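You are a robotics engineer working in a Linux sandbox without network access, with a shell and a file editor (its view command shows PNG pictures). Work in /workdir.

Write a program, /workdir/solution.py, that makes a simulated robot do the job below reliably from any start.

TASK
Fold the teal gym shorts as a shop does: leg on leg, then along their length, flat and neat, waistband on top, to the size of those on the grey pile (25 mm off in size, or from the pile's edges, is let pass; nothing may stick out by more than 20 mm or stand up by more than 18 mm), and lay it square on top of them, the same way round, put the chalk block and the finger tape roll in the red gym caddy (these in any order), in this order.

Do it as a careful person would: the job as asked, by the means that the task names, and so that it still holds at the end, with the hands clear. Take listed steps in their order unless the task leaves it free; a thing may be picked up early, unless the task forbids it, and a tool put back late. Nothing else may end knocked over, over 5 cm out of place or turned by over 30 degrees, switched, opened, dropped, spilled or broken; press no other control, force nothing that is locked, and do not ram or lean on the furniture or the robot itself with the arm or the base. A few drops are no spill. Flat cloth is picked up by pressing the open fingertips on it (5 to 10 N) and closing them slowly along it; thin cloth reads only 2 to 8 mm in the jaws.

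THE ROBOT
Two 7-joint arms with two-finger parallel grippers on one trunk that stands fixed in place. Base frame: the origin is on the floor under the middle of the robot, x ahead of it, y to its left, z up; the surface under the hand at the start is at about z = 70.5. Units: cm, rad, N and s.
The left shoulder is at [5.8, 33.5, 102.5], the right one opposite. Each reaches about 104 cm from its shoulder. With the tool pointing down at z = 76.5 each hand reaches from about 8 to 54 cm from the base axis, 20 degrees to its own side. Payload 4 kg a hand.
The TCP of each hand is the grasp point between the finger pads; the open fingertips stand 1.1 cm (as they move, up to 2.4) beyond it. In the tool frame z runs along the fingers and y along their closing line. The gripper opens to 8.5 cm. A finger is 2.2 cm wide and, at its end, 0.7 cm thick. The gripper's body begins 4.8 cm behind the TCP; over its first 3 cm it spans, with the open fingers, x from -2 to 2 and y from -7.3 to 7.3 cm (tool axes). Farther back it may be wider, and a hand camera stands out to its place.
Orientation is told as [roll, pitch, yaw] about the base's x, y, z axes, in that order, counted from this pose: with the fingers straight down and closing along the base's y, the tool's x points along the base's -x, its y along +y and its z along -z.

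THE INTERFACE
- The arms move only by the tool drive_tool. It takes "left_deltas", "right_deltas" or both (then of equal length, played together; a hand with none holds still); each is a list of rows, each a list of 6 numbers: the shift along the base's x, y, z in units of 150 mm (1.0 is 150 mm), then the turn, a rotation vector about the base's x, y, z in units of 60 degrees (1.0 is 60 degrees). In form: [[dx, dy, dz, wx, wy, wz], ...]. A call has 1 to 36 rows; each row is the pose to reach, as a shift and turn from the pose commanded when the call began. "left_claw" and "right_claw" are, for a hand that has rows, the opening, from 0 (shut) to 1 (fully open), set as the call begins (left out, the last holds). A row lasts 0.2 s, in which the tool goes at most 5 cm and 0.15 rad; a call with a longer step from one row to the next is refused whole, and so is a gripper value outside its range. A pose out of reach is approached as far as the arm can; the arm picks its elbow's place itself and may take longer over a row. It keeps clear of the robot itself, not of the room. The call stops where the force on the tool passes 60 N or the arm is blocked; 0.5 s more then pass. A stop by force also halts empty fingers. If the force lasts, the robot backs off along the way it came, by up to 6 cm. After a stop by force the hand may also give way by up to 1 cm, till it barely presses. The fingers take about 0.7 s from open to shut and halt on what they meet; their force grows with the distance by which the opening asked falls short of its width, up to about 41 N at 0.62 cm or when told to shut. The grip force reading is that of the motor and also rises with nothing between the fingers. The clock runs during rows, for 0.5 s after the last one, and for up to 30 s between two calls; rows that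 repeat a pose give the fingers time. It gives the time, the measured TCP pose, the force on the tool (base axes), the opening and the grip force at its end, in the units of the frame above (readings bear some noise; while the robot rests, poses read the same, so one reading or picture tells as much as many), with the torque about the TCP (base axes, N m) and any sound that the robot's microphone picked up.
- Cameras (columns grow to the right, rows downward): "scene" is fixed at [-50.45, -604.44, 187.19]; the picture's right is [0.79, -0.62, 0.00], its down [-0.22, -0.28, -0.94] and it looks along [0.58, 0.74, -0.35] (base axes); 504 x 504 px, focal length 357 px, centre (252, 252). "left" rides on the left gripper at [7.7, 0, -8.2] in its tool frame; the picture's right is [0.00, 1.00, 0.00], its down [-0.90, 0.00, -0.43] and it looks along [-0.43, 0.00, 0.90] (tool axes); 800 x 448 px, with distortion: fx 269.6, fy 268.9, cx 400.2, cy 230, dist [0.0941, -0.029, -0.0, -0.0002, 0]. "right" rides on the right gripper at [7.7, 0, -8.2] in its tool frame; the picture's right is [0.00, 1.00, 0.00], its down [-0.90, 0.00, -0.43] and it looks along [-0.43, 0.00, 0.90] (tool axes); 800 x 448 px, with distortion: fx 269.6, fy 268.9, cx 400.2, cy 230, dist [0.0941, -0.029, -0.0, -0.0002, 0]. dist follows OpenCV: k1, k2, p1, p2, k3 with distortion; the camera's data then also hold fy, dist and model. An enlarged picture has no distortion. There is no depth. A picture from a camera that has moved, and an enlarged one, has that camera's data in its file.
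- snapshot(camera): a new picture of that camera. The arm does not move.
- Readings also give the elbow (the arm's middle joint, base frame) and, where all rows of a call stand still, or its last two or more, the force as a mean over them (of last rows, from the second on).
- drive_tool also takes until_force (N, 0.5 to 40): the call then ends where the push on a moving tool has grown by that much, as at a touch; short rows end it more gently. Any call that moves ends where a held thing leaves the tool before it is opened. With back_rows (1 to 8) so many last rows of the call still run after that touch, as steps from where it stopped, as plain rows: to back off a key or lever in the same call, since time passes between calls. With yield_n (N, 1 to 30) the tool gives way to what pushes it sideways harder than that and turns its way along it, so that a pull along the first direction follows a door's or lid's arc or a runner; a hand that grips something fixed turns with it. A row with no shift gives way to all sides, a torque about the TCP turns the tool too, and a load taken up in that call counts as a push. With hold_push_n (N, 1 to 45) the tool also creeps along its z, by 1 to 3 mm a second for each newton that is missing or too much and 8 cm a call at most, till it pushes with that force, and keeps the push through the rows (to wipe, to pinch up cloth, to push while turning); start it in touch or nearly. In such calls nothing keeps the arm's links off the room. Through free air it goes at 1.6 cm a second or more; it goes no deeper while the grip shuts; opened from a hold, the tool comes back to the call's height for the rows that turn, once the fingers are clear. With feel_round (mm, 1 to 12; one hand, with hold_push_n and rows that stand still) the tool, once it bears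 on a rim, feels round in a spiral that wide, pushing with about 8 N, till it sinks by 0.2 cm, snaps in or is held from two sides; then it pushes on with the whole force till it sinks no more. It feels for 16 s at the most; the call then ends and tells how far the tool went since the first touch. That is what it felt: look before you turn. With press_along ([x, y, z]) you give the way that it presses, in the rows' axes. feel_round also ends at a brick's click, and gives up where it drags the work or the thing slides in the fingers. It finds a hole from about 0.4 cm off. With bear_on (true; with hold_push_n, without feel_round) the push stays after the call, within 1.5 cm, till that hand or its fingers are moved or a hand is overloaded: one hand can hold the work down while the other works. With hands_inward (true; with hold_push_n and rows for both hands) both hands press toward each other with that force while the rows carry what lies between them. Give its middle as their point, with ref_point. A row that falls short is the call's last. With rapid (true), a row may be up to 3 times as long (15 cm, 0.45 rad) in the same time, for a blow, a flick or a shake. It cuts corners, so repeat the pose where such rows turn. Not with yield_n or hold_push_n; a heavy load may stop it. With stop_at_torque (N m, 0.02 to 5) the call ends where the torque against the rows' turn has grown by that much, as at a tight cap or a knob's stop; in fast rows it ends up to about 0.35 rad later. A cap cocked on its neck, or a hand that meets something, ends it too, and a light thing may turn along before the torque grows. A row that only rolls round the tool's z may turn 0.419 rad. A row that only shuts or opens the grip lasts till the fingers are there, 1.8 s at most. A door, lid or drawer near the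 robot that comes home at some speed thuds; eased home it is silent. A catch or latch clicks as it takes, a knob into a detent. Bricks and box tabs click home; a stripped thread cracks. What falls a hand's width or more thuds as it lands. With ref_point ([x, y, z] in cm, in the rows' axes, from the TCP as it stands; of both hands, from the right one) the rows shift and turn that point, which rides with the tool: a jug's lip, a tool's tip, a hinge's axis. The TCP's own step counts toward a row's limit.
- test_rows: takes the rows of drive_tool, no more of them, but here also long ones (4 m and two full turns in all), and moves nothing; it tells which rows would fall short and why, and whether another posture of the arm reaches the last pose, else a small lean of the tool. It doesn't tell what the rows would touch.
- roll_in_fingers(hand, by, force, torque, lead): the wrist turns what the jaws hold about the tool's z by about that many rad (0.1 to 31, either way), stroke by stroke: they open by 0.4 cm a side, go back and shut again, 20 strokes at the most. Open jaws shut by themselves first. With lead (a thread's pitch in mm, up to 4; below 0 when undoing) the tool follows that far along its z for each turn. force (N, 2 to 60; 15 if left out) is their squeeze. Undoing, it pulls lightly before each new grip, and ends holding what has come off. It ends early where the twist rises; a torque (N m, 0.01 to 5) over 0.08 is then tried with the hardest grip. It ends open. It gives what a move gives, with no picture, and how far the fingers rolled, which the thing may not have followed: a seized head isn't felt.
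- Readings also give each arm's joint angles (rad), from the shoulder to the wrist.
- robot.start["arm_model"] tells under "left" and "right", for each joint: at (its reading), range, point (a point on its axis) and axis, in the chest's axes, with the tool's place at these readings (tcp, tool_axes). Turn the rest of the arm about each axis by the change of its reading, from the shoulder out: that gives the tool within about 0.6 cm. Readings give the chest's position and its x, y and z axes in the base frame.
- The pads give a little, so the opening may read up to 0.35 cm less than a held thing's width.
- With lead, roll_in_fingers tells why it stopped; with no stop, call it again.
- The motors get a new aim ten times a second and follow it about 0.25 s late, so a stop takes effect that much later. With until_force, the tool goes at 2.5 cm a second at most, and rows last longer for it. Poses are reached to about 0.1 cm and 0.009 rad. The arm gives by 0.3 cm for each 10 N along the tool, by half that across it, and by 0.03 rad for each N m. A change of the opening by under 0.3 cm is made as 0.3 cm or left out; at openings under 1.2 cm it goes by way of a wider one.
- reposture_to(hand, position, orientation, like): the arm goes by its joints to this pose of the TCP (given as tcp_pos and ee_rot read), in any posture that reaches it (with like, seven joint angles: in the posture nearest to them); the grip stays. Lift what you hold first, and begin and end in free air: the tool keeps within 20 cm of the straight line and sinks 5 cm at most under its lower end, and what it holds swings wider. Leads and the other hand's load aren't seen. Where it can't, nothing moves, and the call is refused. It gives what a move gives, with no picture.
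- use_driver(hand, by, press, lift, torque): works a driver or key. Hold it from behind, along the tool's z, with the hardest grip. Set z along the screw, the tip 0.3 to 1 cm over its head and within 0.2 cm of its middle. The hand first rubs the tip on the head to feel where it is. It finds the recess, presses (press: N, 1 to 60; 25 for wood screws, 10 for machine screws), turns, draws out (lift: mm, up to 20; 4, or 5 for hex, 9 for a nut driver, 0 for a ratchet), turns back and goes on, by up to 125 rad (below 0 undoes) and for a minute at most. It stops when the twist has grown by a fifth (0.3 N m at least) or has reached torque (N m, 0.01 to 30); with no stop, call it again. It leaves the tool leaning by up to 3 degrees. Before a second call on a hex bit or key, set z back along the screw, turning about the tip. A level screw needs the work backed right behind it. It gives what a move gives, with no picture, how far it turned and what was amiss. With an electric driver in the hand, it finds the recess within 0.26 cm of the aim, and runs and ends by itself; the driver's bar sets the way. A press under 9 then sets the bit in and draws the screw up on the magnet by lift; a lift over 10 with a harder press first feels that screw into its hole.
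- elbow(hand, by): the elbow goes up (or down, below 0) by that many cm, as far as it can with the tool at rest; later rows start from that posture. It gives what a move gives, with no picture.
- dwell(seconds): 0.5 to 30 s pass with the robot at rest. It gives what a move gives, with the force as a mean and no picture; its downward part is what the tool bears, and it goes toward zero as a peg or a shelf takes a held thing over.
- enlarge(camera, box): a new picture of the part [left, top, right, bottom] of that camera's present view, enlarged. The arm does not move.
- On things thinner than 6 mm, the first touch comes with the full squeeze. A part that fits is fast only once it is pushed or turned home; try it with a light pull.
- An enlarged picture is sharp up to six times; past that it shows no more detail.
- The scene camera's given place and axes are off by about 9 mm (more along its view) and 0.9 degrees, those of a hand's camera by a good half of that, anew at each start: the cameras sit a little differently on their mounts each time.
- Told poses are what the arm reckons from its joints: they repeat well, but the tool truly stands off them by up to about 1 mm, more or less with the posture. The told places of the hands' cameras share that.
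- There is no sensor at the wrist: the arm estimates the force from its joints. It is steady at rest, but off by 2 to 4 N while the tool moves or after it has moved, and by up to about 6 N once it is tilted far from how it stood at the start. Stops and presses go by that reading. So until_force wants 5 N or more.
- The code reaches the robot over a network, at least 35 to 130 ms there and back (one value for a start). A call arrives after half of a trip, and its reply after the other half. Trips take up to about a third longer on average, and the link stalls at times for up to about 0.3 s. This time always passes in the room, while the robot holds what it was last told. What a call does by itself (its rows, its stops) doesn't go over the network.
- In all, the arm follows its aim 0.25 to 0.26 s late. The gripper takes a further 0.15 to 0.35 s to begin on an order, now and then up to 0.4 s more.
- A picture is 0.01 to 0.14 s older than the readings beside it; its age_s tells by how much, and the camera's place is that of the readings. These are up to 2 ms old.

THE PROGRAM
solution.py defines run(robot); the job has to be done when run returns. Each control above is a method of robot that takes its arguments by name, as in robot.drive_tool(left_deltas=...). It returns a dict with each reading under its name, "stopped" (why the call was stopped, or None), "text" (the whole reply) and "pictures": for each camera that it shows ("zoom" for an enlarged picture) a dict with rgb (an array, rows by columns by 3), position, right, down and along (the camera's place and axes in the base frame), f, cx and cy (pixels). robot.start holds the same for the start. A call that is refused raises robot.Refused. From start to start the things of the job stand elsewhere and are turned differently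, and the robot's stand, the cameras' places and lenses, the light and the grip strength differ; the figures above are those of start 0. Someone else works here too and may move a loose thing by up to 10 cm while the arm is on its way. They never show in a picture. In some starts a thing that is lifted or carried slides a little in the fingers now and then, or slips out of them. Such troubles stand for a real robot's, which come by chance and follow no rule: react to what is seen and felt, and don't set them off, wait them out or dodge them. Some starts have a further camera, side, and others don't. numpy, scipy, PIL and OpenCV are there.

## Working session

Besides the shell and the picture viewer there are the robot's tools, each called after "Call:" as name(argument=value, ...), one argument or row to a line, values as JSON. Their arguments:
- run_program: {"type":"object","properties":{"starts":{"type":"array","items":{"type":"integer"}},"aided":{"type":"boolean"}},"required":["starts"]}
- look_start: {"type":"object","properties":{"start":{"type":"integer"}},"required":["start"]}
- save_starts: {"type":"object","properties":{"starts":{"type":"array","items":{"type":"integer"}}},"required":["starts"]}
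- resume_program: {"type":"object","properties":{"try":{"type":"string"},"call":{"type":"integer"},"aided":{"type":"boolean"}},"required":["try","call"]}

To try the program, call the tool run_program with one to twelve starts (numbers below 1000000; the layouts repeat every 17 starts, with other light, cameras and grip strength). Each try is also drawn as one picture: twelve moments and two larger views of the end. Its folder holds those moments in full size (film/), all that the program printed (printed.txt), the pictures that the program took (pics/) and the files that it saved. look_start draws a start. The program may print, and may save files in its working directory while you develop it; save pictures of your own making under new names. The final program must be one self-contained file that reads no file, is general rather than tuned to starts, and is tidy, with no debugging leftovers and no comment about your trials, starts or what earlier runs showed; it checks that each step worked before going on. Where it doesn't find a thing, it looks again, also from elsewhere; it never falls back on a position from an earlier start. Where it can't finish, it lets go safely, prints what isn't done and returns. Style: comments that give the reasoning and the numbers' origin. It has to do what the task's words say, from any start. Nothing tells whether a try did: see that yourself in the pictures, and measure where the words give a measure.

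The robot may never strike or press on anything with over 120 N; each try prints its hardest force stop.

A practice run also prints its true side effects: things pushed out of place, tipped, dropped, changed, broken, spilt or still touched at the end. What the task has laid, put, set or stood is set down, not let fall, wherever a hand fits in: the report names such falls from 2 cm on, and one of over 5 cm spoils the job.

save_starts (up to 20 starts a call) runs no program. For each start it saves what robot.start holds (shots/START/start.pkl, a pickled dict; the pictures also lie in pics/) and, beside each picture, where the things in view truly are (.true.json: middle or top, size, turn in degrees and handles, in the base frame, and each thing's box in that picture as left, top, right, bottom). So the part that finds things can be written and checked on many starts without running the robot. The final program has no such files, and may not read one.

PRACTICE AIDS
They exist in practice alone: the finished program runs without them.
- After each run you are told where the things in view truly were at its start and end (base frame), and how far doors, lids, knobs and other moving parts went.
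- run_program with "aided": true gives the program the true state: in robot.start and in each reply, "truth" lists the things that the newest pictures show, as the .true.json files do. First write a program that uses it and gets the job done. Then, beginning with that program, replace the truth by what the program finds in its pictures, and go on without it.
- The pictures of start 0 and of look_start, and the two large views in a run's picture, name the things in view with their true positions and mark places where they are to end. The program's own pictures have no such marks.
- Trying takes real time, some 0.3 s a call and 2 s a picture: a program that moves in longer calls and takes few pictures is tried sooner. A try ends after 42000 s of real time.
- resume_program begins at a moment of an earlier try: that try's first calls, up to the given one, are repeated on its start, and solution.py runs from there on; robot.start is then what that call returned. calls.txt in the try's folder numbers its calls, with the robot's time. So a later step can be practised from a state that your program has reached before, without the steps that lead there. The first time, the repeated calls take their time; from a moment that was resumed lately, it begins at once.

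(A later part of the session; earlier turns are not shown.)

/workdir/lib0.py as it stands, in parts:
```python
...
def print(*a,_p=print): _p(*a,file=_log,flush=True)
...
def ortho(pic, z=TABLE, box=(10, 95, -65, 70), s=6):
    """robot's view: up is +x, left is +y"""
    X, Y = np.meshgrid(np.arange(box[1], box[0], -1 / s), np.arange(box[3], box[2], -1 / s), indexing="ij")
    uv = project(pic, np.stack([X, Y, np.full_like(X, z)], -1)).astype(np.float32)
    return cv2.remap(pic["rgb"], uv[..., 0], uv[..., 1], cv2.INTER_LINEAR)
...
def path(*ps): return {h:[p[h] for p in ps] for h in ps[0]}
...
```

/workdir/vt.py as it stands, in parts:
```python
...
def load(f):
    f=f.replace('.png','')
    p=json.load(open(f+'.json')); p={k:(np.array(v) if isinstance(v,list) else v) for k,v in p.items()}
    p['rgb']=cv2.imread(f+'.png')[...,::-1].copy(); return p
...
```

```bash
cd /workdir && cat e7.py && cat mk.sh keys.py fake.py mont.py vt.py pk && nproc && free -g
```

```text
def run(robot):
    t0=time.time()
    b=Bot(robot); I=which(robot)
    D,WF,WW={0:(2,4.5,6),1:(2,7,4.5),2:(6,4.5,4.5),3:(6,7,6),4:(10,4.5,6),5:(10,7,4.5),6:(13,5.5,6),7:(-2,5.5,4.5),9:(6,5.5,8.5),11:(-2,3.5,6)}[I]
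    print('start',I,D,WF,WW)
    A=np.array(b.truth()['own_corners'][3][:2])
    b.go(left=pose([36,15,125],PI,(0.55,0)),right=pose([A[0]-6,A[1],95],0))
    b.snap('right'); pic=b.snap('left'); zoom(b,'left',pic,y=(-30,70)); zoom(b,'left',pic,x=(A[0]-10,A[0]+30),y=(A[1]-20,A[1]+25))
    pile=b.truth('folded gym shorts')
    tray=b.truth('linen tray')['centre']; x0=A[0]-18; yc=min(tray[1]-17.5,b.truth('red gym caddy')['top'][1]-8.5)-30
    print('x0,yc',x0,yc)
    pinch2(b,{'right':(A+[0.3,0],0,4.5,(0,0))},above=4)
    YW,LN,Z={0:(-PI/2,(0,0),121),1:(-PI/2,(0,.45),131),2:(-2.0,(0,0),121),3:(-PI/2,(.3,.35),131)}[[0,1,2,3,4,5,6,7,9,11].index(I)%4]
    print('hang variant',YW,LN,Z)
    H=np.array([44,yc+2,Z])
    b.go(right=[b.by('right',dz=14),pose([A[0]+3,A[1],108],-0.5),pose(H,YW,LN)],left=[pose([40,25,115],2.3,(0.3,-0.4)),pose([42,yc+35,110],PI/2,(0,-0.9)),pose([62,yc+28,Z-26],PI/2-0.4,(-0.3,-1.0))],hold=3)
    b.snap('right'); b.snap('left'); b.tell('hang')
    B=np.array(b.truth()['own_corners'][2]); r=B[:2]-H[:2]; an=np.clip(np.arctan2(r[1],r[0])%(2*PI),1.0,2.1); r=unit(an)
    g=B+[*(-r*2.2),0.8]
    b.go(step=3,left=tpose('left',g+[*(r*9),3],an,-r*1.1)); b.snap('left'); b.snap('right'); b.tell('near B')
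    B=np.array(b.truth()['own_corners'][2]); g=B+[*(-r*2.6),0.3]
    b.go(step=3,left=tpose('left',g,an,-r*1.1)); b.snap('left'); b.tell('at B')
    b.grip(left=0); b.tell('B shut')
    if b.width('left')<0.05: return
    xs=x0+14; TW=0.8 if I in (1,3,4,6,9) else 0
    def P(x,z,s,tw=0): return dict(left=tpose('left',[x,yc+s/2,z],PI/2+tw,auto_lean('left',[x,yc+s/2,z+2.4])*[1,0.5]+[0,-0.25]),right=tpose('right',[x,yc-s/2,z],-PI/2-tw if x<xs+1 else -PI/2-tw,auto_lean('right',[x,yc-s/2,z+2.4])+[0,0.15]))
    b.go(**path(P(xs,120,31)))
    span=taut(b,7); b.snap('left')
    xw=min(x0+50,77)
    b.go(step=3.5,**path(P(xw-48,118,span),P(xw-3,75,span,-TW),P(xw,72,span,-TW)))
    b.tell('down'); b.grip(left=0.5,right=0.5)
    park=pose([36,yc-42,105],-0.8)
    b.go(left=[b.by('left',dz=7,dx=2),pose([36,yc+5,124],PI,(0.6,0))],right=[b.by('right',dz=7,dx=2),park],claw={'left':1})
    pic=b.snap('left'); m=cloth_map(zoom(b,'left',pic)); b.tell('open'); print('real',time.time()-t0)
    # centre pinch
    O=outline(m); cs=np.array(b.truth()['own_corners'])[:,:2]
    mid=(cs[2]+cs[3])/2; v=cs[2]-cs[3]; v/=np.linalg.norm(v); u=np.array([v[1],-v[0]])
    ts=np.arange(-6,6,0.1); W=mid+u*ts[inside(m,mid+ts[:,None]*u)].max()
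    a=(O-W)@u; c=(O-W)@v; near=(abs(c)<7)&(a<-20); K=O[near][np.argmax(a[near])]; hem=a[abs(c)<14].min()
    ak=max((K-W)@u,-30); G=None
    for s in np.arange(ak-D,ak+3,0.5):
        ts=np.arange(-9,9,0.1); out=ts[~inside(m,W+u*s+ts[:,None]*v)]
        if len(out)<50: G=W+u*s+v*(out.mean() if len(out) else (K-W)@v); gap=len(out)/10; break
    print('W',W,'K',K,'hem',hem,'G',G,'gap',gap)
    Wp=W-u*3; ang=np.arctan2(u[1],u[0]); span=np.linalg.norm(Wp-G)
    lr=auto_lean('right',[*Wp,73],r=u)
    b.go(left=pose([G[0]-5,G[1]+10,95],PI),right=pose([Wp[0]-8,Wp[1]-12,95],-0.1,(0.3,0)))
    pinch2(b,{'left':(G,PI+ang,min(8.5,gap+WW),(0,0)),'right':(Wp,min(ang,0.15),WW,lr)},above=6)
    xw=max(x0+47,70); ye=yc+12
    P=lambda y,z:dict(left=tpose('left',[xw-span,y,z],PI),right=tpose('right',[xw,y,z],0))
    b.go(step=3.5,**path({h:b.by(h,dz=10) for h in HANDS},P(ye-20,101),P(ye-30,100)))
    span=taut(b,6,0.5); b.snap('left'); b.snap('right'); b.tell('half hang')
    b.go(step=3,**path(P(ye-30,96),P(ye-3,73.5),P(ye,71.8))); b.snap('left'); b.tell('half down')
    b.grip(left=0.4,right=0.4)
    b.go(left=[b.by('left',dz=6,dy=2),pose([36,yc+5,124],PI,(0.6,0))],right=[b.by('right',dz=6,dy=2),park])
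    b.grip(left=1)
    pic=b.snap('left'); m=cloth_map(zoom(b,'left',pic)); b.tell('half'); print('real',time.time()-t0)
    # fold line pinch
    O=outline(m); xf=np.percentile(O[:,0],94)-26.3
    ys=np.arange(-60,30,0.1); ys=ys[inside(m,np.c_[ys*0+xf,ys])]; print('fold',xf,ys.min(),ys.max())
    yl,yr=ys.max()-2.5,ys.min()+3
    b.go(left=pose([xf,yl+6,92],1.5*PI),right=pose([xf,yr-6,92],-PI/2))
    pinch2(b,{'left':((xf,yl),1.5*PI,WF,(0,-0.2)),'right':((xf,yr),-0.5*PI,WF,(0,0.25))},above=5)
    pa=np.radians(pile['yaw']+90); u=unit(pa); v=unit(pa+PI/2); C=np.array(pile['centre'][:2]); zt=74.1
    def P(s,z):
        l=C+u*(s-13.5)+v*(15-3); r=l-v*(yl-yr+0.3)
        return dict(left=tpose('left',[*l,z],1.5*PI+pa,-v*0.45 if s<10 else u*0.25),right=tpose('right',[*r,z],-0.5*PI+pa,auto_lean('right',[*r,z+2.4]) if s>10 else v*0.4))
    b.go(step=3.5,**path({h:b.by(h,dz=15) for h in HANDS},{h:b.by(h,dz=31) for h in HANDS},P(27,zt+28)),hold=2); b.snap('left'); b.tell('fold hang')
    b.go(step=2.5,**path(P(27,zt+23),P(WF/2+2,zt+3),P(WF/2,zt+1.6))); b.tell('fold down')
    b.grip(left=0.4,right=0.4)
    def inspect(tag):
        b.go(left=[b.by('left',dz=7),pose([C[0]-10,C[1],106],PI,(0.5,0))],right=[b.by('right',dz=7),pose([C[0]-3,C[1]-28,85],-1.5*PI+2*PI*0 if 0 else -PI/2,(0,0.9))],claw={'left':1,'right':1})
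        pic=b.snap('left'); zoom(b,'left',pic,x=(C[0]-20,C[0]+20),y=(C[1]-25,C[1]+25)); b.snap('right'); b.tell(tag); print('real',time.time()-t0)
    inspect('done')
    n=C-u*12
    pat(b,{'left':(n+v*8.5,PI+pa,auto_lean('left',[*(n+v*9),77],r=u)),'right':(n-v*7,-PI*0+min(pa,0),auto_lean('right',[*(n-v*7),77]))},zt+0.8,slide=-u*0.8)
    f=C+u*11.5
    pat(b,{'left':(f+v*5.5,PI+pa,auto_lean('left',[*(f+v*5),77],r=u))},zt+0.6,w=8.5)
    pat(b,{'left':(f-v*1,PI+pa,auto_lean('left',[*(f+v*5),77],r=u))},zt+0.6,w=2)
    pat(b,{'left':(f+v*13,PI+pa,auto_lean('left',[*(f+v*13),77],r=u))},zt+0.6,w=2)
    inspect('final')
#!/bin/bash
# mk.sh exp.py : lib + experiment -> solution.py
cat /workdir/lib0.py "$@" > /workdir/solution.py
KEYS={0: [43.75, 61.52, 98.1], 1: [51.12, 18.41, 102.51], 2: [44.18, 12.63, 104.86], 3: [50.91, 36.63, 98.37], 4: [36.96, 68.81, 101.22], 5: [53.71, 32.33, 97.79], 6: [49.42, 22.6, 102.69], 7: [36.27, 69.12, 104.61], 8: [41.38, 19.99, 107.77], 9: [47.58, 26.27, 100.3], 10: [43.92, 13.55, 106.87], 11: [41.45, 64.3, 97.77], 12: [51.57, 35.49, 102.72], 13: [52.22, 15.05, 98.64], 14: [41.98, 63.75, 103.4], 15: [49.71, 21.85, 101.47], 16: [39.18, 66.56, 99.69]}
def which(robot): return min(KEYS,key=lambda i:np.linalg.norm(np.array(KEYS[i])-robot.start['left_tcp_pos']))
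import pickle,json,glob,sys,numpy as np,runpy
from scipy.spatial.transform import Rotation as Rot
from vt import load
class Fake:
    class Refused(Exception): pass
    def __init__(s,i,pic):
        s.start=pickle.load(open(f'shots/{i}/start.pkl','rb')); s.pic=load(pic)
        s.start['truth']=[t for f in glob.glob(f'shots/{i}/pics/*.true.json') for t in json.load(open(f))['things']]
        s.st={k:v for k,v in s.start.items() if k not in('pictures','truth')}
    def drive_tool(s,**k):
        n=0
        for h in('left','right'):
            D=k.get(h+'_deltas')
            if D is None: continue
            D=np.array(D); n=len(D); assert 1<=n<=36
            P=np.vstack([np.zeros(3),D[:,:3]*15]); R=Rot.from_rotvec(np.vstack([np.zeros(3),D[:,3:]*np.pi/3]))
            m=3 if k.get('rapid') else 1
            assert np.linalg.norm(np.diff(P,axis=0),axis=1).max()<=5*m
            assert (R[1:]*R[:-1].inv()).magnitude().max()<=0.15*m
            p0=np.array(s.st[h+'_tcp_pos']); r0=Rot.from_euler('xyz',s.st[h+'_ee_rot'])
            W=p0+P+31*(R*r0).apply([0,0,1]); d=np.linalg.norm(W-[5.8,33.5*(1 if h=='left' else -1),102.5],axis=1)
            if d.max()>72 or d.min()<27: print('!! reach',h,d.min().round(),d.max().round(),p0+P[np.argmax(abs(d-50))])
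            s.st[h+'_tcp_pos']=list(p0+P[-1]); s.st[h+'_ee_rot']=list((R[-1]*r0).as_euler('xyz'))
            if h+'_claw' in k: assert 0<=k[h+'_claw']<=1; s.st[h+'_grip_width']=max(0.3,8.5*k[h+'_claw'])
        s.st['clock']+=0.2*n+0.6
        return {**s.st,'pictures':{}}
    def snapshot(s,camera): return {'stopped':None,'text':'','pictures':{camera:s.pic}}
    def enlarge(s,camera,box): return {'stopped':None,'text':'','pictures':{'zoom':s.pic}}
    def test_rows(s,**k): return {"text":""}
    def dwell(s,seconds): s.st['clock']+=seconds; return {**s.st,'pictures':{}}
if __name__=='__main__':
    f=Fake(int(sys.argv[1]),sys.argv[2])
    for t in f.start['truth']:
        if t['name'].startswith('teal') and len(sys.argv)>3: t['own_corners']=[[40.,-26,70],[40,17,70],[83,9,90],[83,-21,70]]
    runpy.run_path('solution.py')['run'](f)
import sys,cv2,numpy as np,os
# mont.py out cols width files...
out,cols,w=sys.argv[1],int(sys.argv[2]),int(sys.argv[3])
ims=[]
for f in sys.argv[4:]:
    im=cv2.imread(f); h=int(im.shape[0]*w/im.shape[1]); im=cv2.resize(im,(w,h),interpolation=cv2.INTER_AREA)
    cv2.putText(im,(f.split('/')[1][:12]+' ' if f.startswith('runs') else '')+os.path.basename(f)[:-4],(4,14),0,0.45,(0,255,255),1); ims.append(im)
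rows=[]
for a in range(0,len(ims),cols):
    r=ims[a:a+cols]; H=max(i.shape[0] for i in r)
    r=[np.pad(i,((0,H-i.shape[0]),(0,0),(0,0))) for i in r]
    r+= [np.zeros((H,w,3),np.uint8)]*(cols-len(r))
    rows.append(np.hstack(r))
cv2.imwrite(out,np.vstack(rows))
import json,cv2,numpy as np,sys
from lib0 import *
def load(f):
    f=f.replace('.png','')
    p=json.load(open(f+'.json')); p={k:(np.array(v) if isinstance(v,list) else v) for k,v in p.items()}
    p['rgb']=cv2.imread(f+'.png')[...,::-1].copy(); return p
def grid(im,box,s):
    im=im.copy()
    for x in range(int(np.ceil(box[0]/10))*10,int(box[1]),10):
        r=int((box[1]-x)*s); cv2.putText(im,str(x),(2,r+4),0,0.4,(255,255,0),1)
        for y in range(int(np.ceil(box[2]/10))*10,int(box[3]),10):
            c=int((box[3]-y)*s); cv2.drawMarker(im,(c,r),(255,255,0),cv2.MARKER_CROSS,5,1); cv2.putText(im,str(y),(c-10,12),0,0.4,(255,255,0),1)
    return im
if __name__=='__main__':
    # vt.py out x0,x1,y0,y1 scale z cols files
    box=tuple(map(float,sys.argv[2].split(','))); s=float(sys.argv[3]); z=float(sys.argv[4]); cols=int(sys.argv[5])
    ims=[]
    for f in sys.argv[6:]:
        im=grid(ortho(load(f),z,box,s),box,s); cv2.putText(im,f.split('/')[1]+' '+f.split('/')[-1][:-4],(25,im.shape[0]-6),0,0.45,(255,255,255),1); ims.append(im)
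    while len(ims)%cols: ims.append(ims[0]*0)
    cv2.imwrite(sys.argv[1],np.vstack([np.hstack(ims[a:a+cols]) for a in range(0,len(ims),cols)])[...,::-1])
#!/bin/bash
# pk run "starts" "indices" : nth program picture (start pictures left out), 1-based
for s in $2; do for i in $3; do ls runs/$1_start$s/pics/*.png | grep -v /000_ | sed -n ${i}p; done; done
2
               total        used        free      shared  buff/cache   available
Mem:               3           0           3           0           0           3
Swap:              0           0           0
```

```bash
cd /workdir && ls runs && ls runs/009_start1/ runs/009_start1/pics | head -80 && cat shots/0/pics/*right.true.json | head -c 3500
```

```text
002_start2
003_start2
004_start2
005_start2
006_start2
006_start3
006_start7
007_start2
007_start3
007_start7
008_start0
008_start1
008_start11
008_start2
008_start3
008_start4
008_start5
008_start6
008_start7
008_start9
009_start0
009_start1
009_start11
009_start2
009_start3
009_start4
009_start5
009_start6
009_start7
009_start9
runs/009_start1/:
calls.txt
film
film.png
log.txt
pics
printed.txt
solution.py

runs/009_start1/pics:
000_left.json
000_left.png
000_right.json
000_right.png
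000_scene.json
000_scene.png
000_side.json
000_side.png
003_right.json
003_right.png
004_left.json
004_left.png
005_zoom.json
005_zoom.png
006_zoom.json
006_zoom.png
013_right.json
013_right.png
014_left.json
014_left.png
016_left.json
016_left.png
017_right.json
017_right.png
019_left.json
019_left.png
024_left.json
024_left.png
030_left.json
030_left.png
031_zoom.json
031_zoom.png
041_left.json
041_left.png
042_right.json
042_right.png
045_left.json
045_left.png
050_left.json
050_left.png
051_zoom.json
051_zoom.png
060_left.json
060_left.png
065_left.json
065_left.png
066_zoom.json
066_zoom.png
067_right.json
067_right.png
085_left.json
085_left.png
086_zoom.json
086_zoom.png
087_right.json
087_right.png
{"time_s": 0.0, "things": [{"name": "teal gym shorts", "centre": [55.5, -17.3, 74.0], "corners": [[60.4, -5.2, 70.7], [47.6, -5.4, 70.9], [51.5, -28.8, 70.6], [64.5, -24.2, 74.8]], "top_z": 82.7, "own_corners": [[60.4, -18.4, 70.6], [59.9, -6.6, 70.6], [48.8, -5.4, 71.0], [46.5, -20.2, 70.7]], "lies_open": 0.18, "neck": [53.4, -9.6, 70.6], "box": [370, 123, 553, 281]}, {"name": "chalk block", "centre": [73.6, 32.1, 72.0], "size": [5.0, 5.0, 3.0], "yaw": -81.0, "tilt": 0, "foot_top_z": [70.5, 73.5], "box": [720, 289, 776, 328]}, {"name": "red gym caddy", "top": [73.2, 16.5, 70.9], "size": [16.2, 10.2], "yaw": -90.0}, {"name": "finger tape roll", "centre": [73.0, 43.3, 71.7], "size": [5.0, 5.0, 2.5], "yaw": -83.0, "tilt": 0, "foot_top_z": [70.5, 73.0], "box": [784, 287, 823, 321]}, {"name": "folded gym shorts", "centre": [49.6, 31.5, 73.3], "size": [31.7, 27.8, 1.6], "yaw": -88.0, "tilt": 0, "foot_top_z": [72.5, 74.1], "box": [703, 39, 823, 259]}, {"name": "folded gym shorts", "centre": [48.8, 31.3, 71.7], "size": [31.7, 27.8, 1.6], "yaw": -91.0, "tilt": 0, "foot_top_z":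 [70.6, 72.7], "box": [695, 42, 813, 255]}, {"name": "linen tray", "centre": [49.9, 32.1, 71.1], "size": [35.0, 32.0, 1.2], "yaw": -90.0, "tilt": 0, "foot_top_z": [70.5, 71.7], "box": [650, 19, 823, 270]}]}
```

View /workdir/start0/pics/000_right.png

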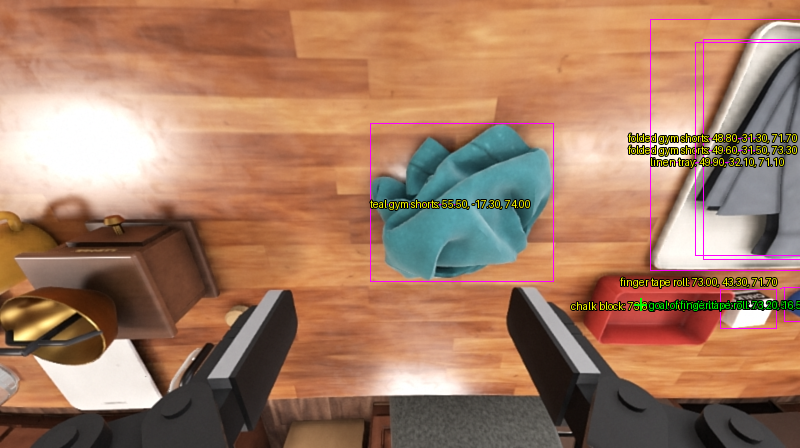

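```bash
cd /workdir && python3 mont.py tmp/a.png 3 640 $(./pk 009 "1" "1 3 4 5 6 7 8 9 10 12 17 18 20 23 21") && cat runs/009_start1/log.txt && cat runs/009_start1/printed.txt | head -30
```

```text
start 1 2 7 4.5
x0,yc 18.5 -17.3
pressed t=10 l:[ 36.  15. 125.] w8.51 F[ 1. -3.  1.] r:[ 36.8 -15.1  73.1] w4.55 F[-1. -0.  8.] [[50.4,-13.4,70.6],[49.8,-1.5,70.6],[38.6,-0.4,70.9],[36.6,-15.3,70.6]] [43.4, -4.6, 70.6] 0.17 82.4
shut t=16 l:[ 36.  15. 125.] w8.51 F[ 1. -3.  1.] r:[ 36.9 -15.   73.3] w0.7 F[-0.  2.  8.] [[50.4,-13.4,70.6],[48.5,-1.0,70.6],[37.0,-1.8,71.0],[36.7,-14.6,70.6]] [42.5, -5.2, 70.6] 0.17 82.4
hang variant -1.5707963267948966 (0, 0.45) 131
hang t=23 l:[ 62.   10.7 105. ] w8.51 F[-0. -3. -2.] r:[ 43.8 -15.5 130.6] w0.3 F[-2.  2. -6.] [[36.4,-10.5,83.5],[49.6,-4.6,70.7],[52.1,-9.4,94.8],[44.2,-12.5,127.4]] [47.4, -7.5, 108.3] 0.13 129.6
near B t=25 l:[57.  -1.9 99.6] w8.51 F[-0. -1.  0.] r:[ 43.8 -15.5 130.6] w0.3 F[ 0.  1. -3.] [[36.4,-10.2,83.6],[49.6,-4.6,70.7],[52.1,-9.5,94.8],[44.3,-12.5,127.4]] [47.5, -7.5, 108.3] 0.13 129.6
at B t=27 l:[51.8 -9.9 96.1] w8.51 F[ 3.  0. -0.] r:[ 43.9 -15.5 130.5] w0.3 F[ 0.  1. -5.] [[35.8,-11.1,83.5],[49.6,-4.6,70.7],[51.2,-10.3,94.5],[44.2,-12.5,127.3]] [47.4, -8.9, 107.9] 0.14 129.6
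B shut t=29 l:[51.8 -9.9 96.2] w0.22 F[ 3.  0. -0.] r:[ 43.9 -15.5 130.5] w0.3 F[ 0.  1. -5.] [[36.6,-10.0,83.5],[50.2,-5.8,70.6],[50.8,-12.0,94.7],[44.5,-12.7,127.3]] [49.3, -11.8, 107.9] 0.13 129.6
STOPPED stopped in row 5 (left hand): the force on the tool changed by as much as was asked; the commanded pose now lies on the row's line, as far along as the tool got
taut 34.3 True t=33 l:[ 32.4  -0.  122.2] w0.18 F[ 2. -5. -1.] r:[ 32.3 -34.4 122. ] w0.3 F[-1.  2. -2.] [[30.5,-38.5,74.0],[32.6,0.6,72.1],[32.7,-0.5,119.6],[32.6,-31.2,119.8]] [32.1, -13.1, 120.4] 0.12 121.6
down t=39 l:[68.3 -0.4 74.4] w0.18 F[ 2. -3.  1.] r:[ 68.5 -33.9  74.4] w0.22 F[0. 0. 1.] [[24.0,-42.0,71.5],[23.8,2.3,70.7],[69.0,-1.0,71.6],[68.8,-31.4,72.3]] [69.0, -12.9, 72.0] 0.87 74.4
open t=46 l:[ 36.1 -12.2 124.1] w8.51 F[ 1. -1.  0.] r:[ 36.  -59.3 104.8] w4.25 F[ 2.  1. -2.] [[24.0,-42.0,71.5],[23.8,2.3,70.7],[69.0,-0.1,70.7],[69.6,-31.4,72.8]] [69.4, -12.9, 71.0] 0.87 74.4
real 1291.4361276626587
W [ 67.8  -15.78] K [ 24.4 -18.2] hem -45.746911101599174 G [ 35.84 -17.98] gap 0.0
pressed t=54 l:[ 35.9 -18.   73. ] w4.51 F[-1. -2.  4.] r:[ 64.8 -15.8  73. ] w4.59 F[-1. -1.  8.] [[24.0,-42.0,71.5],[23.8,2.3,70.7],[69.0,-0.1,70.8],[69.6,-31.4,72.8]] [69.4, -12.9, 71.1] 0.87 74.2
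shut t=60 l:[ 36.  -18.1  73.2] w0.41 F[ 1. -1.  7.] r:[ 65.  -15.8  73.3] w0.48 F[-0.  1.  7.] [[24.4,-41.8,71.6],[23.8,2.3,70.7],[69.4,-2.2,70.8],[69.6,-29.4,72.8]] [69.8, -14.6, 71.0] 0.83 74.5
STOPPED stopped in row 5 (right hand): the force on the tool changed by as much as was asked; the commanded pose now lies on the row's line, as far along as the tool got
taut 30.9 True t=66 l:[ 39.7 -34.  101.7] w0.37 F[ 7. -2. -2.] r:[ 70.6 -35.4 101.6] w0.48 F[-1.  0. -2.] [[33.1,-34.3,73.7],[32.9,-30.0,74.2],[75.5,-34.1,85.5],[74.0,-37.2,84.8]] [75.3, -34.4, 99.1] 0.16 102.0
half hang t=66 l:[ 39.7 -34.  101.7] w0.37 F[ 7. -2. -2.] r:[ 70.6 -35.4 101.6] w0.48 F[-1.  0. -2.] [[33.0,-36.3,73.7],[32.1,-32.2,74.2],[75.5,-33.5,85.6],[74.1,-36.4,84.8]] [75.4, -34.5, 99.1] 0.16 102.0
half down t=71 l:[39.8 -5.5 74.2] w0.37 F[ 1. -4.  3.] r:[70.  -5.4 74.3] w0.48 F[-1. -2.  0.] [[28.3,-29.2,71.4],[30.3,-25.6,70.6],[75.2,-17.9,72.2],[73.5,-20.0,73.8]] [74.9, -4.2, 72.2] 0.46 74.8
half t=78 l:[ 35.9 -12.4 123.9] w8.51 F[ 2. -2. -1.] r:[ 36.1 -59.3 105.1] w3.37 F[-0.  0. -1.] [[28.3,-29.2,71.4],[30.3,-25.6,70.6],[75.2,-18.0,72.3],[73.5,-20.2,73.8]] [75.2, -3.5, 71.5] 0.48 74.3
real 1868.6533918380737
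fold 47.5 -30.099999999999575 -3.999999999999204
pressed t=86 l:[47.4 -6.4 72.8] w7.03 F[ 2. -5.  6.] r:[ 47.6 -27.6  72.6] w7.03 F[-0. -0. 10.] [[28.4,-29.2,71.4],[30.3,-25.6,70.6],[75.1,-18.1,72.3],[73.3,-20.4,73.9]] [75.2, -3.6, 71.6] 0.48 74.0
shut t=90 l:[47.6 -6.4 73.5] w0.78 F[ 3. -2. 10.] r:[ 47.8 -27.5  73.5] w0.85 F[0. 2. 8.] [[31.2,-29.9,71.7],[32.9,-26.6,70.7],[73.4,-17.7,72.7],[70.4,-20.7,74.0]] [72.9, -3.9, 73.0] 0.43 74.6
fold hang t=96 l:[ 49.6  46.3 103.8] w0.67 F[ 3. -5.  1.] r:[ 50.   24.7 103.9] w0.81 F[-0.  0. -5.] [[47.2,23.9,84.9],[51.2,25.7,85.3],[53.5,35.6,75.0],[55.7,33.0,78.9]] [55.4, 49.9, 78.0] 0.1 104.5
fold down t=100 l:[27.  46.7 77.8] w0.67 F[13. -6. 13.] r:[27.4 24.2 77.9] w0.85 F[ 2.  5. -1.] [[41.2,23.8,74.3],[43.0,24.8,76.1],[53.5,34.7,72.8],[50.6,32.2,76.9]] [52.5, 49.5, 76.4] 0.3 78.7
done t=107 l:[ 26.9  34.1 105.5] w8.51 F[ 2.  1. -2.] r:[34.   6.  84.6] w8.51 F[-2.  2. -4.] [[41.2,23.8,74.3],[43.0,24.8,76.0],[53.5,34.8,72.7],[50.8,32.2,76.8]] [52.6, 49.8, 75.9] 0.31 78.8
real 2535.8480677604675
patted t=114 l:[24.5 42.2 75.8] w8.58 F[ 2. -2. 19.] r:[24.3 26.7 75.7] w8.51 F[1. 0. 2.] [[41.2,23.8,74.3],[43.0,24.8,76.0],[53.5,34.8,72.7],[50.8,32.2,76.8]] [52.5, 49.6, 76.3] 0.32 78.0
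pat off t=115 l:[24.4 42.3 81.4] w8.51 F[ 1.  0. -1.] r:[24.3 26.8 81.6] w8.51 F[ 1. -1. -2.] [[41.2,23.8,74.3],[43.0,24.8,76.0],[53.5,34.8,72.7],[50.8,32.2,76.8]] [52.5, 49.8, 76.0] 0.32 78.4
patted t=118 l:[48.4 39.7 75.7] w8.55 F[-2. -3. 11.] r:[24.3 26.8 81.6] w8.51 F[ 1. -1. -2.] [[41.2,23.8,74.3],[43.0,24.8,76.0],[53.6,34.6,72.9],[50.5,32.6,76.8]] [52.6, 49.6, 75.8] 0.32 78.4
pat off t=119 l:[48.3 39.7 81.3] w8.51 F[ 0. -3. -0.] r:[24.4 26.8 81.6] w8.51 F[ 1. -1. -2.] [[41.2,23.8,74.3],[43.0,24.8,76.0],[53.5,34.7,72.7],[50.8,32.3,76.8]] [52.6, 49.8, 75.9] 0.32 78.4
patted t=123 l:[48.5 33.3 77. ] w2.04 F[-2. -0. 12.] r:[24.4 26.8 81.6] w8.51 F[ 0.  0. -0.] [[41.2,23.8,74.3],[43.1,24.7,75.9],[53.5,34.7,72.7],[51.2,31.8,74.4]] [52.6, 49.8, 75.9] 0.32 78.4
pat off t=124 l:[48.4 33.3 82.6] w2.04 F[ 1. -2. -1.] r:[24.4 26.8 81.6] w8.51 F[ 0.  0. -0.] [[41.2,23.8,74.3],[43.0,24.8,76.0],[53.5,34.7,72.7],[51.2,31.7,75.2]] [52.6, 49.8, 75.9] 0.32 78.4
patted t=127 l:[48.2 47.3 77.1] w2.07 F[-0. -3. 13.] r:[24.3 26.7 81.6] w8.51 F[ 0.  0. -0.] [[41.2,23.8,74.3],[43.0,24.8,76.0],[53.5,34.7,72.7],[51.2,31.7,75.2]] [52.6, 49.9, 75.1] 0.32 78.4
pat off t=128 l:[48.2 47.3 82.6] w2.04 F[ 2. -3. -1.] r:[24.4 26.8 81.6] w8.51 F[ 2. -1. -1.] [[41.2,23.8,74.3],[43.0,24.8,76.0],[53.5,34.7,72.7],[51.2,31.7,75.2]] [52.6, 49.9, 75.6] 0.32 78.4
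final t=132 l:[ 26.9  34.1 105.5] w8.51 F[ 2. -1.  1.] r:[34.   5.9 84.6] w8.51 F[-2.  0. -2.] [[41.2,23.8,74.3],[43.0,24.8,76.0],[53.5,34.7,72.7],[51.2,31.7,75.2]] [52.6, 49.9, 75.6] 0.32 78.4
real 2856.3050537109375
```

View /workdir/tmp/a.png

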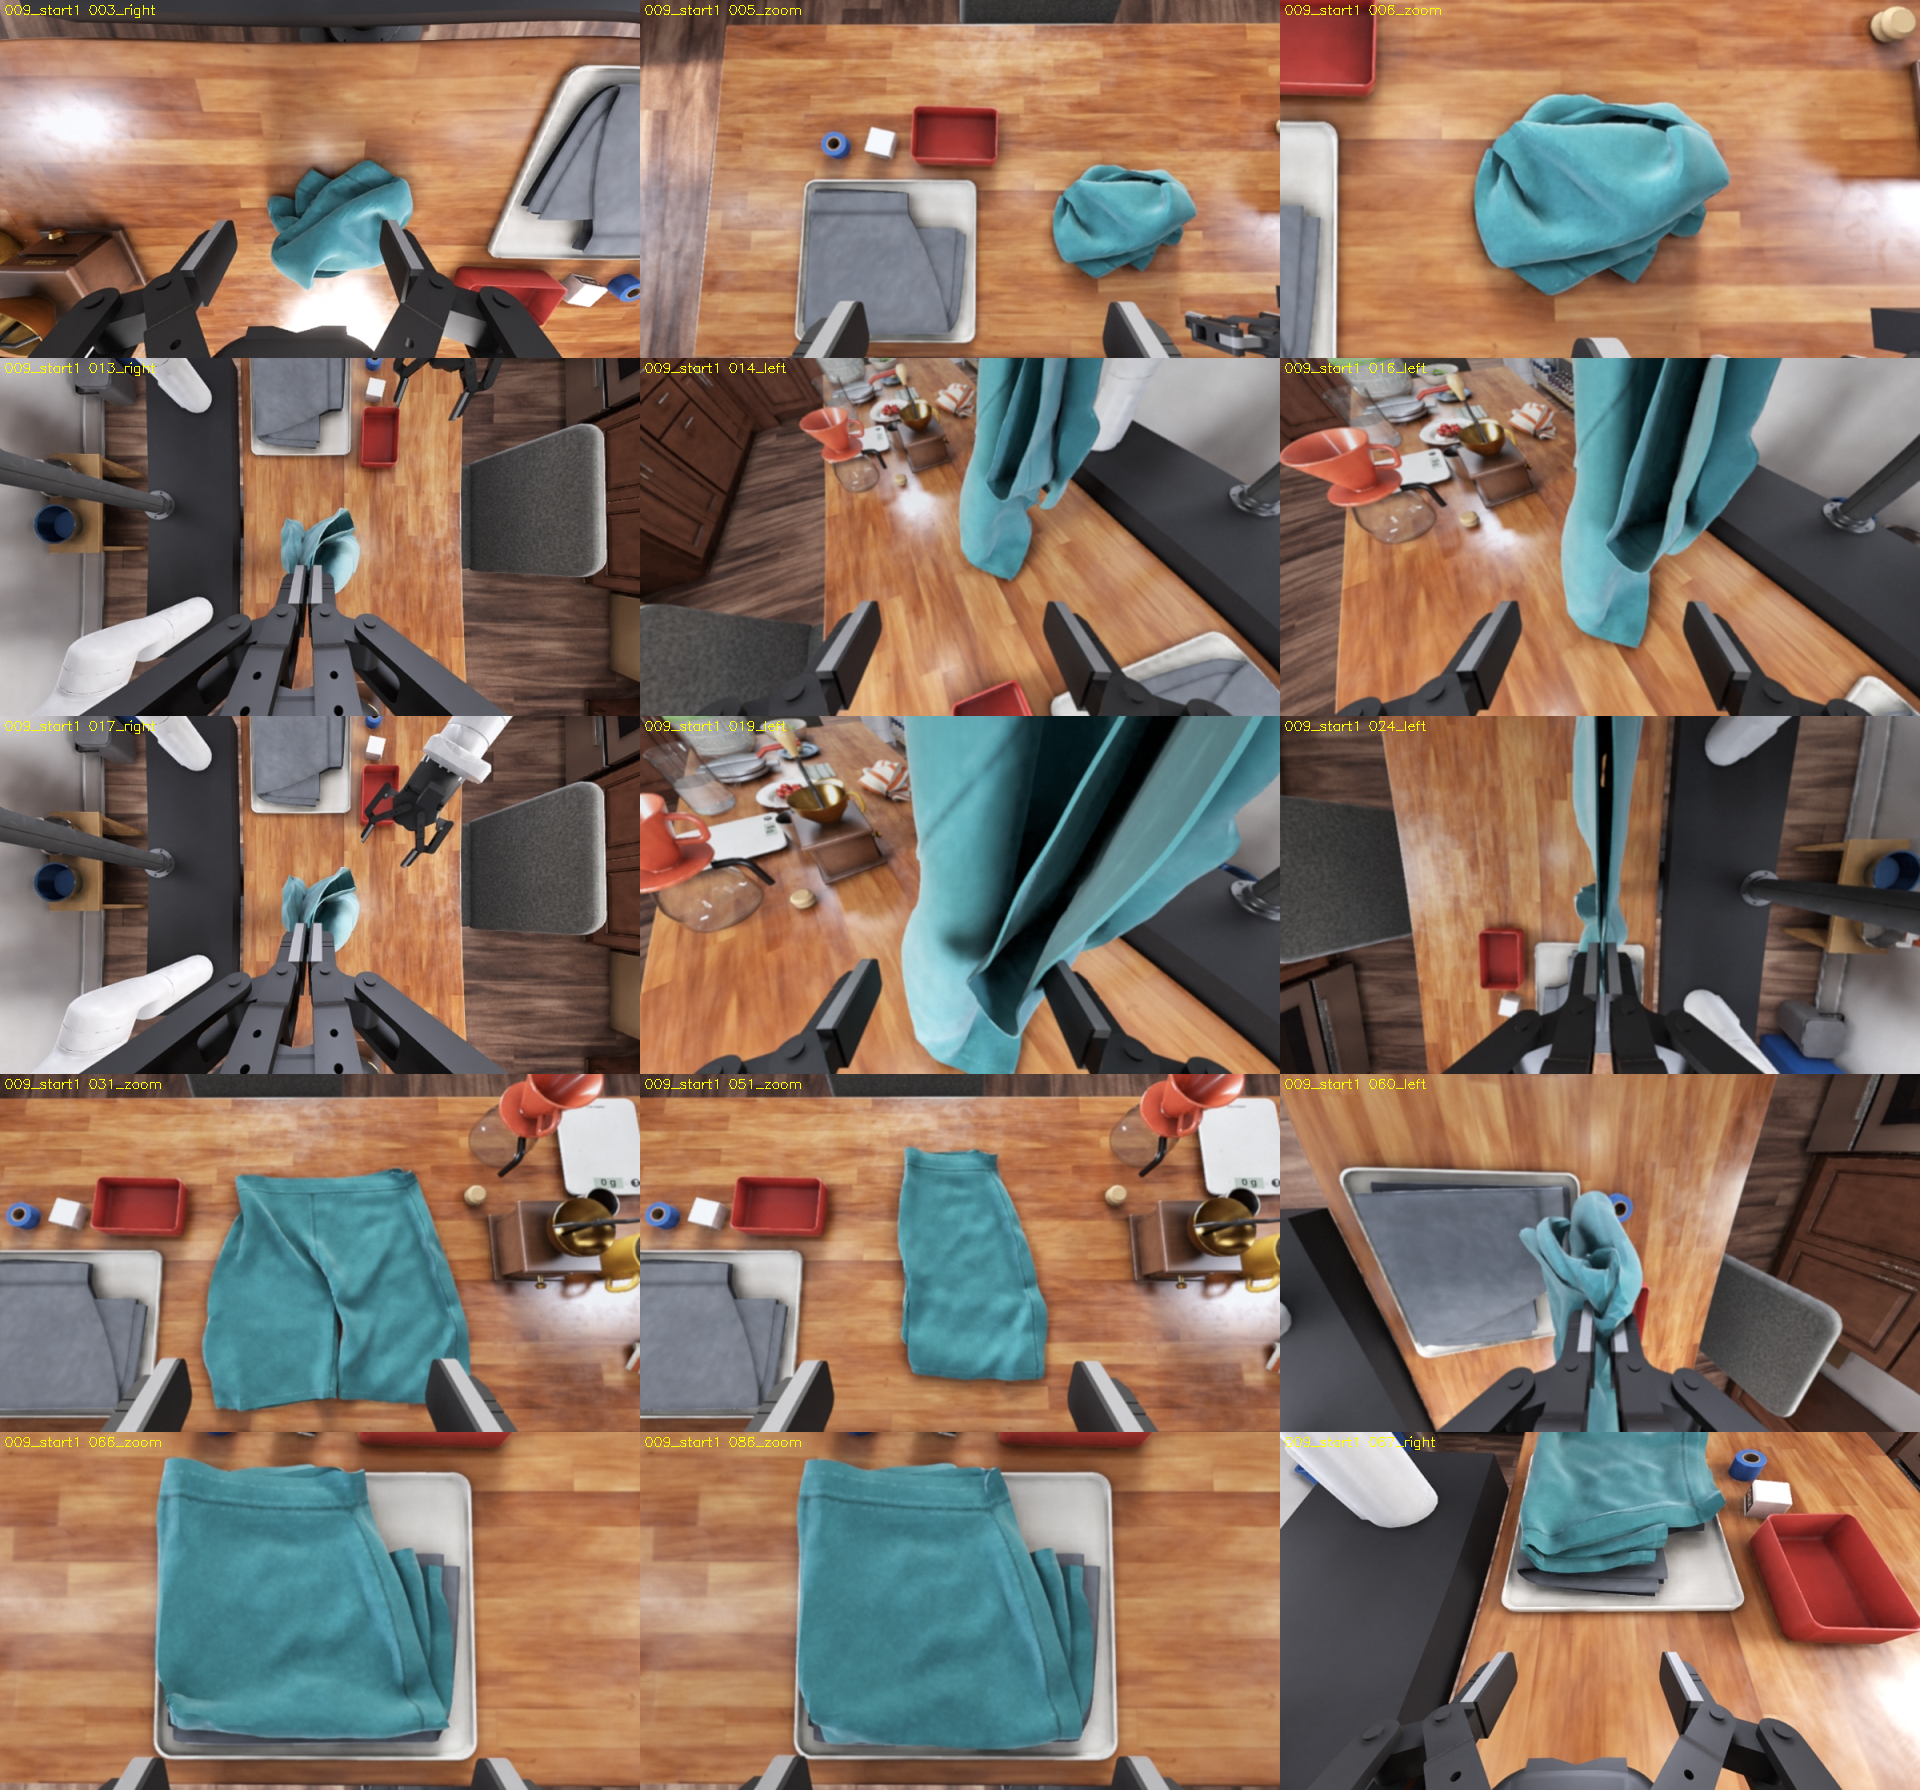

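```bash
cd /workdir && cat runs/009_start1/pics/013_right.json; echo; cat runs/009_start1/pics/005_zoom.json; echo; python3 - <<'E'
import json,glob,pickle,numpy as np
for i in range(17):
    T={}
    for f in glob.glob(f'shots/{i}/pics/*.true.json'):
        for t in json.load(open(f))['things']:
            if t['name']=='folded gym shorts' and t['centre'][2]<72.5: continue
            T[t['name']]=t
    s=pickle.load(open(f'shots/{i}/start.pkl','rb'))
    g=lambda n,k='centre':T[n][k][:2] if n in T else None
    print(i,'teal',g('teal gym shorts'),'pile',g('folded gym shorts'),'cad',g('red gym caddy','top'),'ch',g('chalk block'),'tp',g('finger tape roll'),'q7',s['left_joint angles'][6],s['right_joint angles'][6],'R',s['right_tcp_pos'])
print(s.keys(), s['pictures']['left'].keys(), {k:type(v) for k,v in s['pictures']['left'].items()})
E
cat > tmp/h.py <<'E'
import sys,re,json,subprocess; sys.path.insert(0,'.')
from vt import *
ims=[]
for s in [0,1,2,3,4,5,6,7,9,11]:
    f=subprocess.check_output(['./pk','009',str(s),'5']).decode().strip()
    L=[l for l in open(f'runs/009_start{s}/log.txt') if l.startswith('hang t')][0]
    H=np.array(re.search(r'r:\[(.*?)\]',L).group(1).split(),float); C=np.array(json.loads(re.search(r'\[\[.*?\]\]',L).group(0)))
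    box=(H[0]-18,H[0]+18,H[1]-14,H[1]+22)
    im=ortho(load(f),C[2,2],box,10)
    for p,c in((H,(255,255,0)),(C[2],(255,0,0))): cv2.circle(im,(int((box[3]-p[1])*10),int((box[1]-p[0])*10)),4,c,-1)
    cv2.putText(im,f'{s} Hz{H[2]} Bz{C[2,2]}',(4,14),0,0.5,(255,255,255),1); ims.append(im[:360,:360])
cv2.imwrite('tmp/a.png',np.vstack([np.hstack(ims[:5]),np.hstack(ims[5:])])[...,::-1])
E
python3 tmp/h.py
```

```text
{"position": [43.97, -12.28, 141.22], "right": [0.9999, -0.0004, -0.0114], "down": [-0.0006, -0.9999, -0.0157], "along": [-0.0114, 0.0157, -0.9998], "f": 269.6, "cx": 400.2, "cy": 230.0, "fy": 268.9, "dist": [0.0941, -0.029, -0.0, -0.0002, 0], "model": "radial", "age_s": 0.045}
{"position": [38.27, 14.99, 135.92], "right": [0.0011, -1.0, -0.0065], "down": [-0.9943, -0.0004, -0.1066], "along": [0.1066, 0.0066, -0.9942], "f": 400.2, "cx": 428.5, "cy": 269.6, "age_s": 0.022}
0 teal [55.5, -17.3] pile [49.6, 31.5] cad [73.2, 16.5] ch [73.6, 32.1] tp [73.0, 43.3] q7 -2.372 2.587 R [48.27, -24.92, 101.42]
1 teal [45.5, -12.3] pile [37.2, 34.0] cad [62.3, 21.2] ch [61.1, 36.4] tp [60.8, 46.0] q7 2.585 2.609 R [47.39, -26.59, 100.3]
2 teal [50.5, -12.3] pile [41.0, 36.4] cad [66.7, 22.4] ch [68.6, 36.6] tp [67.3, 45.8] q7 2.445 2.578 R [48.42, -24.79, 100.37]
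3 teal [45.5, 2.7] pile [37.8, 47.5] cad [63.2, 36.5] ch [64.7, 52.0] tp [61.6, 62.8] q7 -2.705 2.351 R [37.57, -1.94, 103.16]
4 teal [55.5, -2.3] pile [47.8, 43.5] cad [72.3, 28.6] ch [70.7, 43.8] tp [72.4, 53.3] q7 -2.297 2.491 R [44.92, -9.84, 107.22]
5 teal [50.5, -2.3] pile [42.7, 41.4] cad [67.9, 31.3] ch [69.8, 45.3] tp [68.5, 53.5] q7 -2.663 2.421 R [45.16, -8.66, 103.53]
6 teal [45.5, -7.3] pile [37.4, 38.7] cad [62.3, 26.5] ch [60.4, 41.7] tp [62.9, 51.8] q7 2.721 2.466 R [43.68, -14.43, 105.58]
7 teal [55.2, 4.5] pile [48.9, 46.7] cad [72.8, 31.7] ch [71.1, 45.6] tp [72.6, 53.3] q7 -2.213 2.457 R [51.64, -17.08, 100.13]
8 teal [45.5, -7.3] pile [36.2, 38.8] cad [60.3, 27.0] ch [64.3, 42.4] tp [61.5, 53.6] q7 2.272 2.503 R [50.15, -20.86, 98.77]
9 teal [50.5, -7.3] pile [42.7, 33.2] cad [68.2, 26.5] ch [69.2, 42.3] tp [66.4, 51.6] q7 2.457 2.492 R [52.29, -14.86, 98.66]
10 teal [50.5, -12.3] pile [41.7, 34.9] cad [67.3, 19.7] ch [68.9, 34.5] tp [63.6, 46.2] q7 2.435 2.508 R [50.38, -20.38, 100.6]
11 teal [55.5, -12.3] pile [47.8, 30.1] cad [72.7, 23.0] ch [71.3, 37.5] tp [71.8, 45.0] q7 -2.361 2.34 R [46.87, -27.53, 101.79]
12 teal [45.5, -2.3] pile [36.7, 45.6] cad [61.8, 29.2] ch [62.7, 45.6] tp [62.4, 55.2] q7 2.625 2.438 R [44.62, -11.07, 104.82]
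13 teal [48.2, -12.4] pile [42.4, 32.3] cad [68.2, 21.5] ch [69.7, 37.2] tp [66.5, 45.4] q7 2.496 2.431 R [49.43, -22.66, 102.66]
14 teal [55.5, -12.3] pile [47.5, 36.2] cad [73.2, 21.5] ch [70.8, 35.3] tp [74.2, 43.3] q7 -2.318 2.463 R [50.61, -19.77, 98.37]
15 teal [45.5, -12.3] pile [36.2, 38.2] cad [62.0, 21.1] ch [63.6, 34.4] tp [64.5, 46.3] q7 2.597 2.51 R [42.71, -17.06, 106.99]
16 teal [50.5, -7.3] pile [42.5, 40.3] cad [67.0, 20.7] ch [67.6, 41.3] tp [63.2, 52.5] q7 -2.279 2.555 R [53.6, -25.52, 98.63]
dict_keys(['stopped', 'text', 'clock', 'left_tcp_pos', 'left_ee_rot', 'left_contact_force', 'left_ft_torque', 'left_grip_width', 'left_finger_force', 'left_joint angles', 'left_elbow', 'right_tcp_pos', 'right_ee_rot', 'right_contact_force', 'right_ft_torque', 'right_grip_width', 'right_finger_force', 'right_joint angles', 'right_elbow', 'chest position', 'chest axes', 'pictures', 'arm_model']) dict_keys(['position', 'right', 'down', 'along', 'f', 'cx', 'cy', 'fy', 'dist', 'model', 'age_s', 'rgb']) {'position': <class 'numpy.ndarray'>, 'right': <class 'numpy.ndarray'>, 'down': <class 'numpy.ndarray'>, 'along': <class 'numpy.ndarray'>, 'f': <class 'float'>, 'cx': <class 'float'>, 'cy': <class 'float'>, 'fy': <class 'float'>, 'dist': <class 'numpy.ndarray'>, 'model': <class 'str'>, 'age_s': <class 'float'>, 'rgb': <class 'numpy.ndarray'>}
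```

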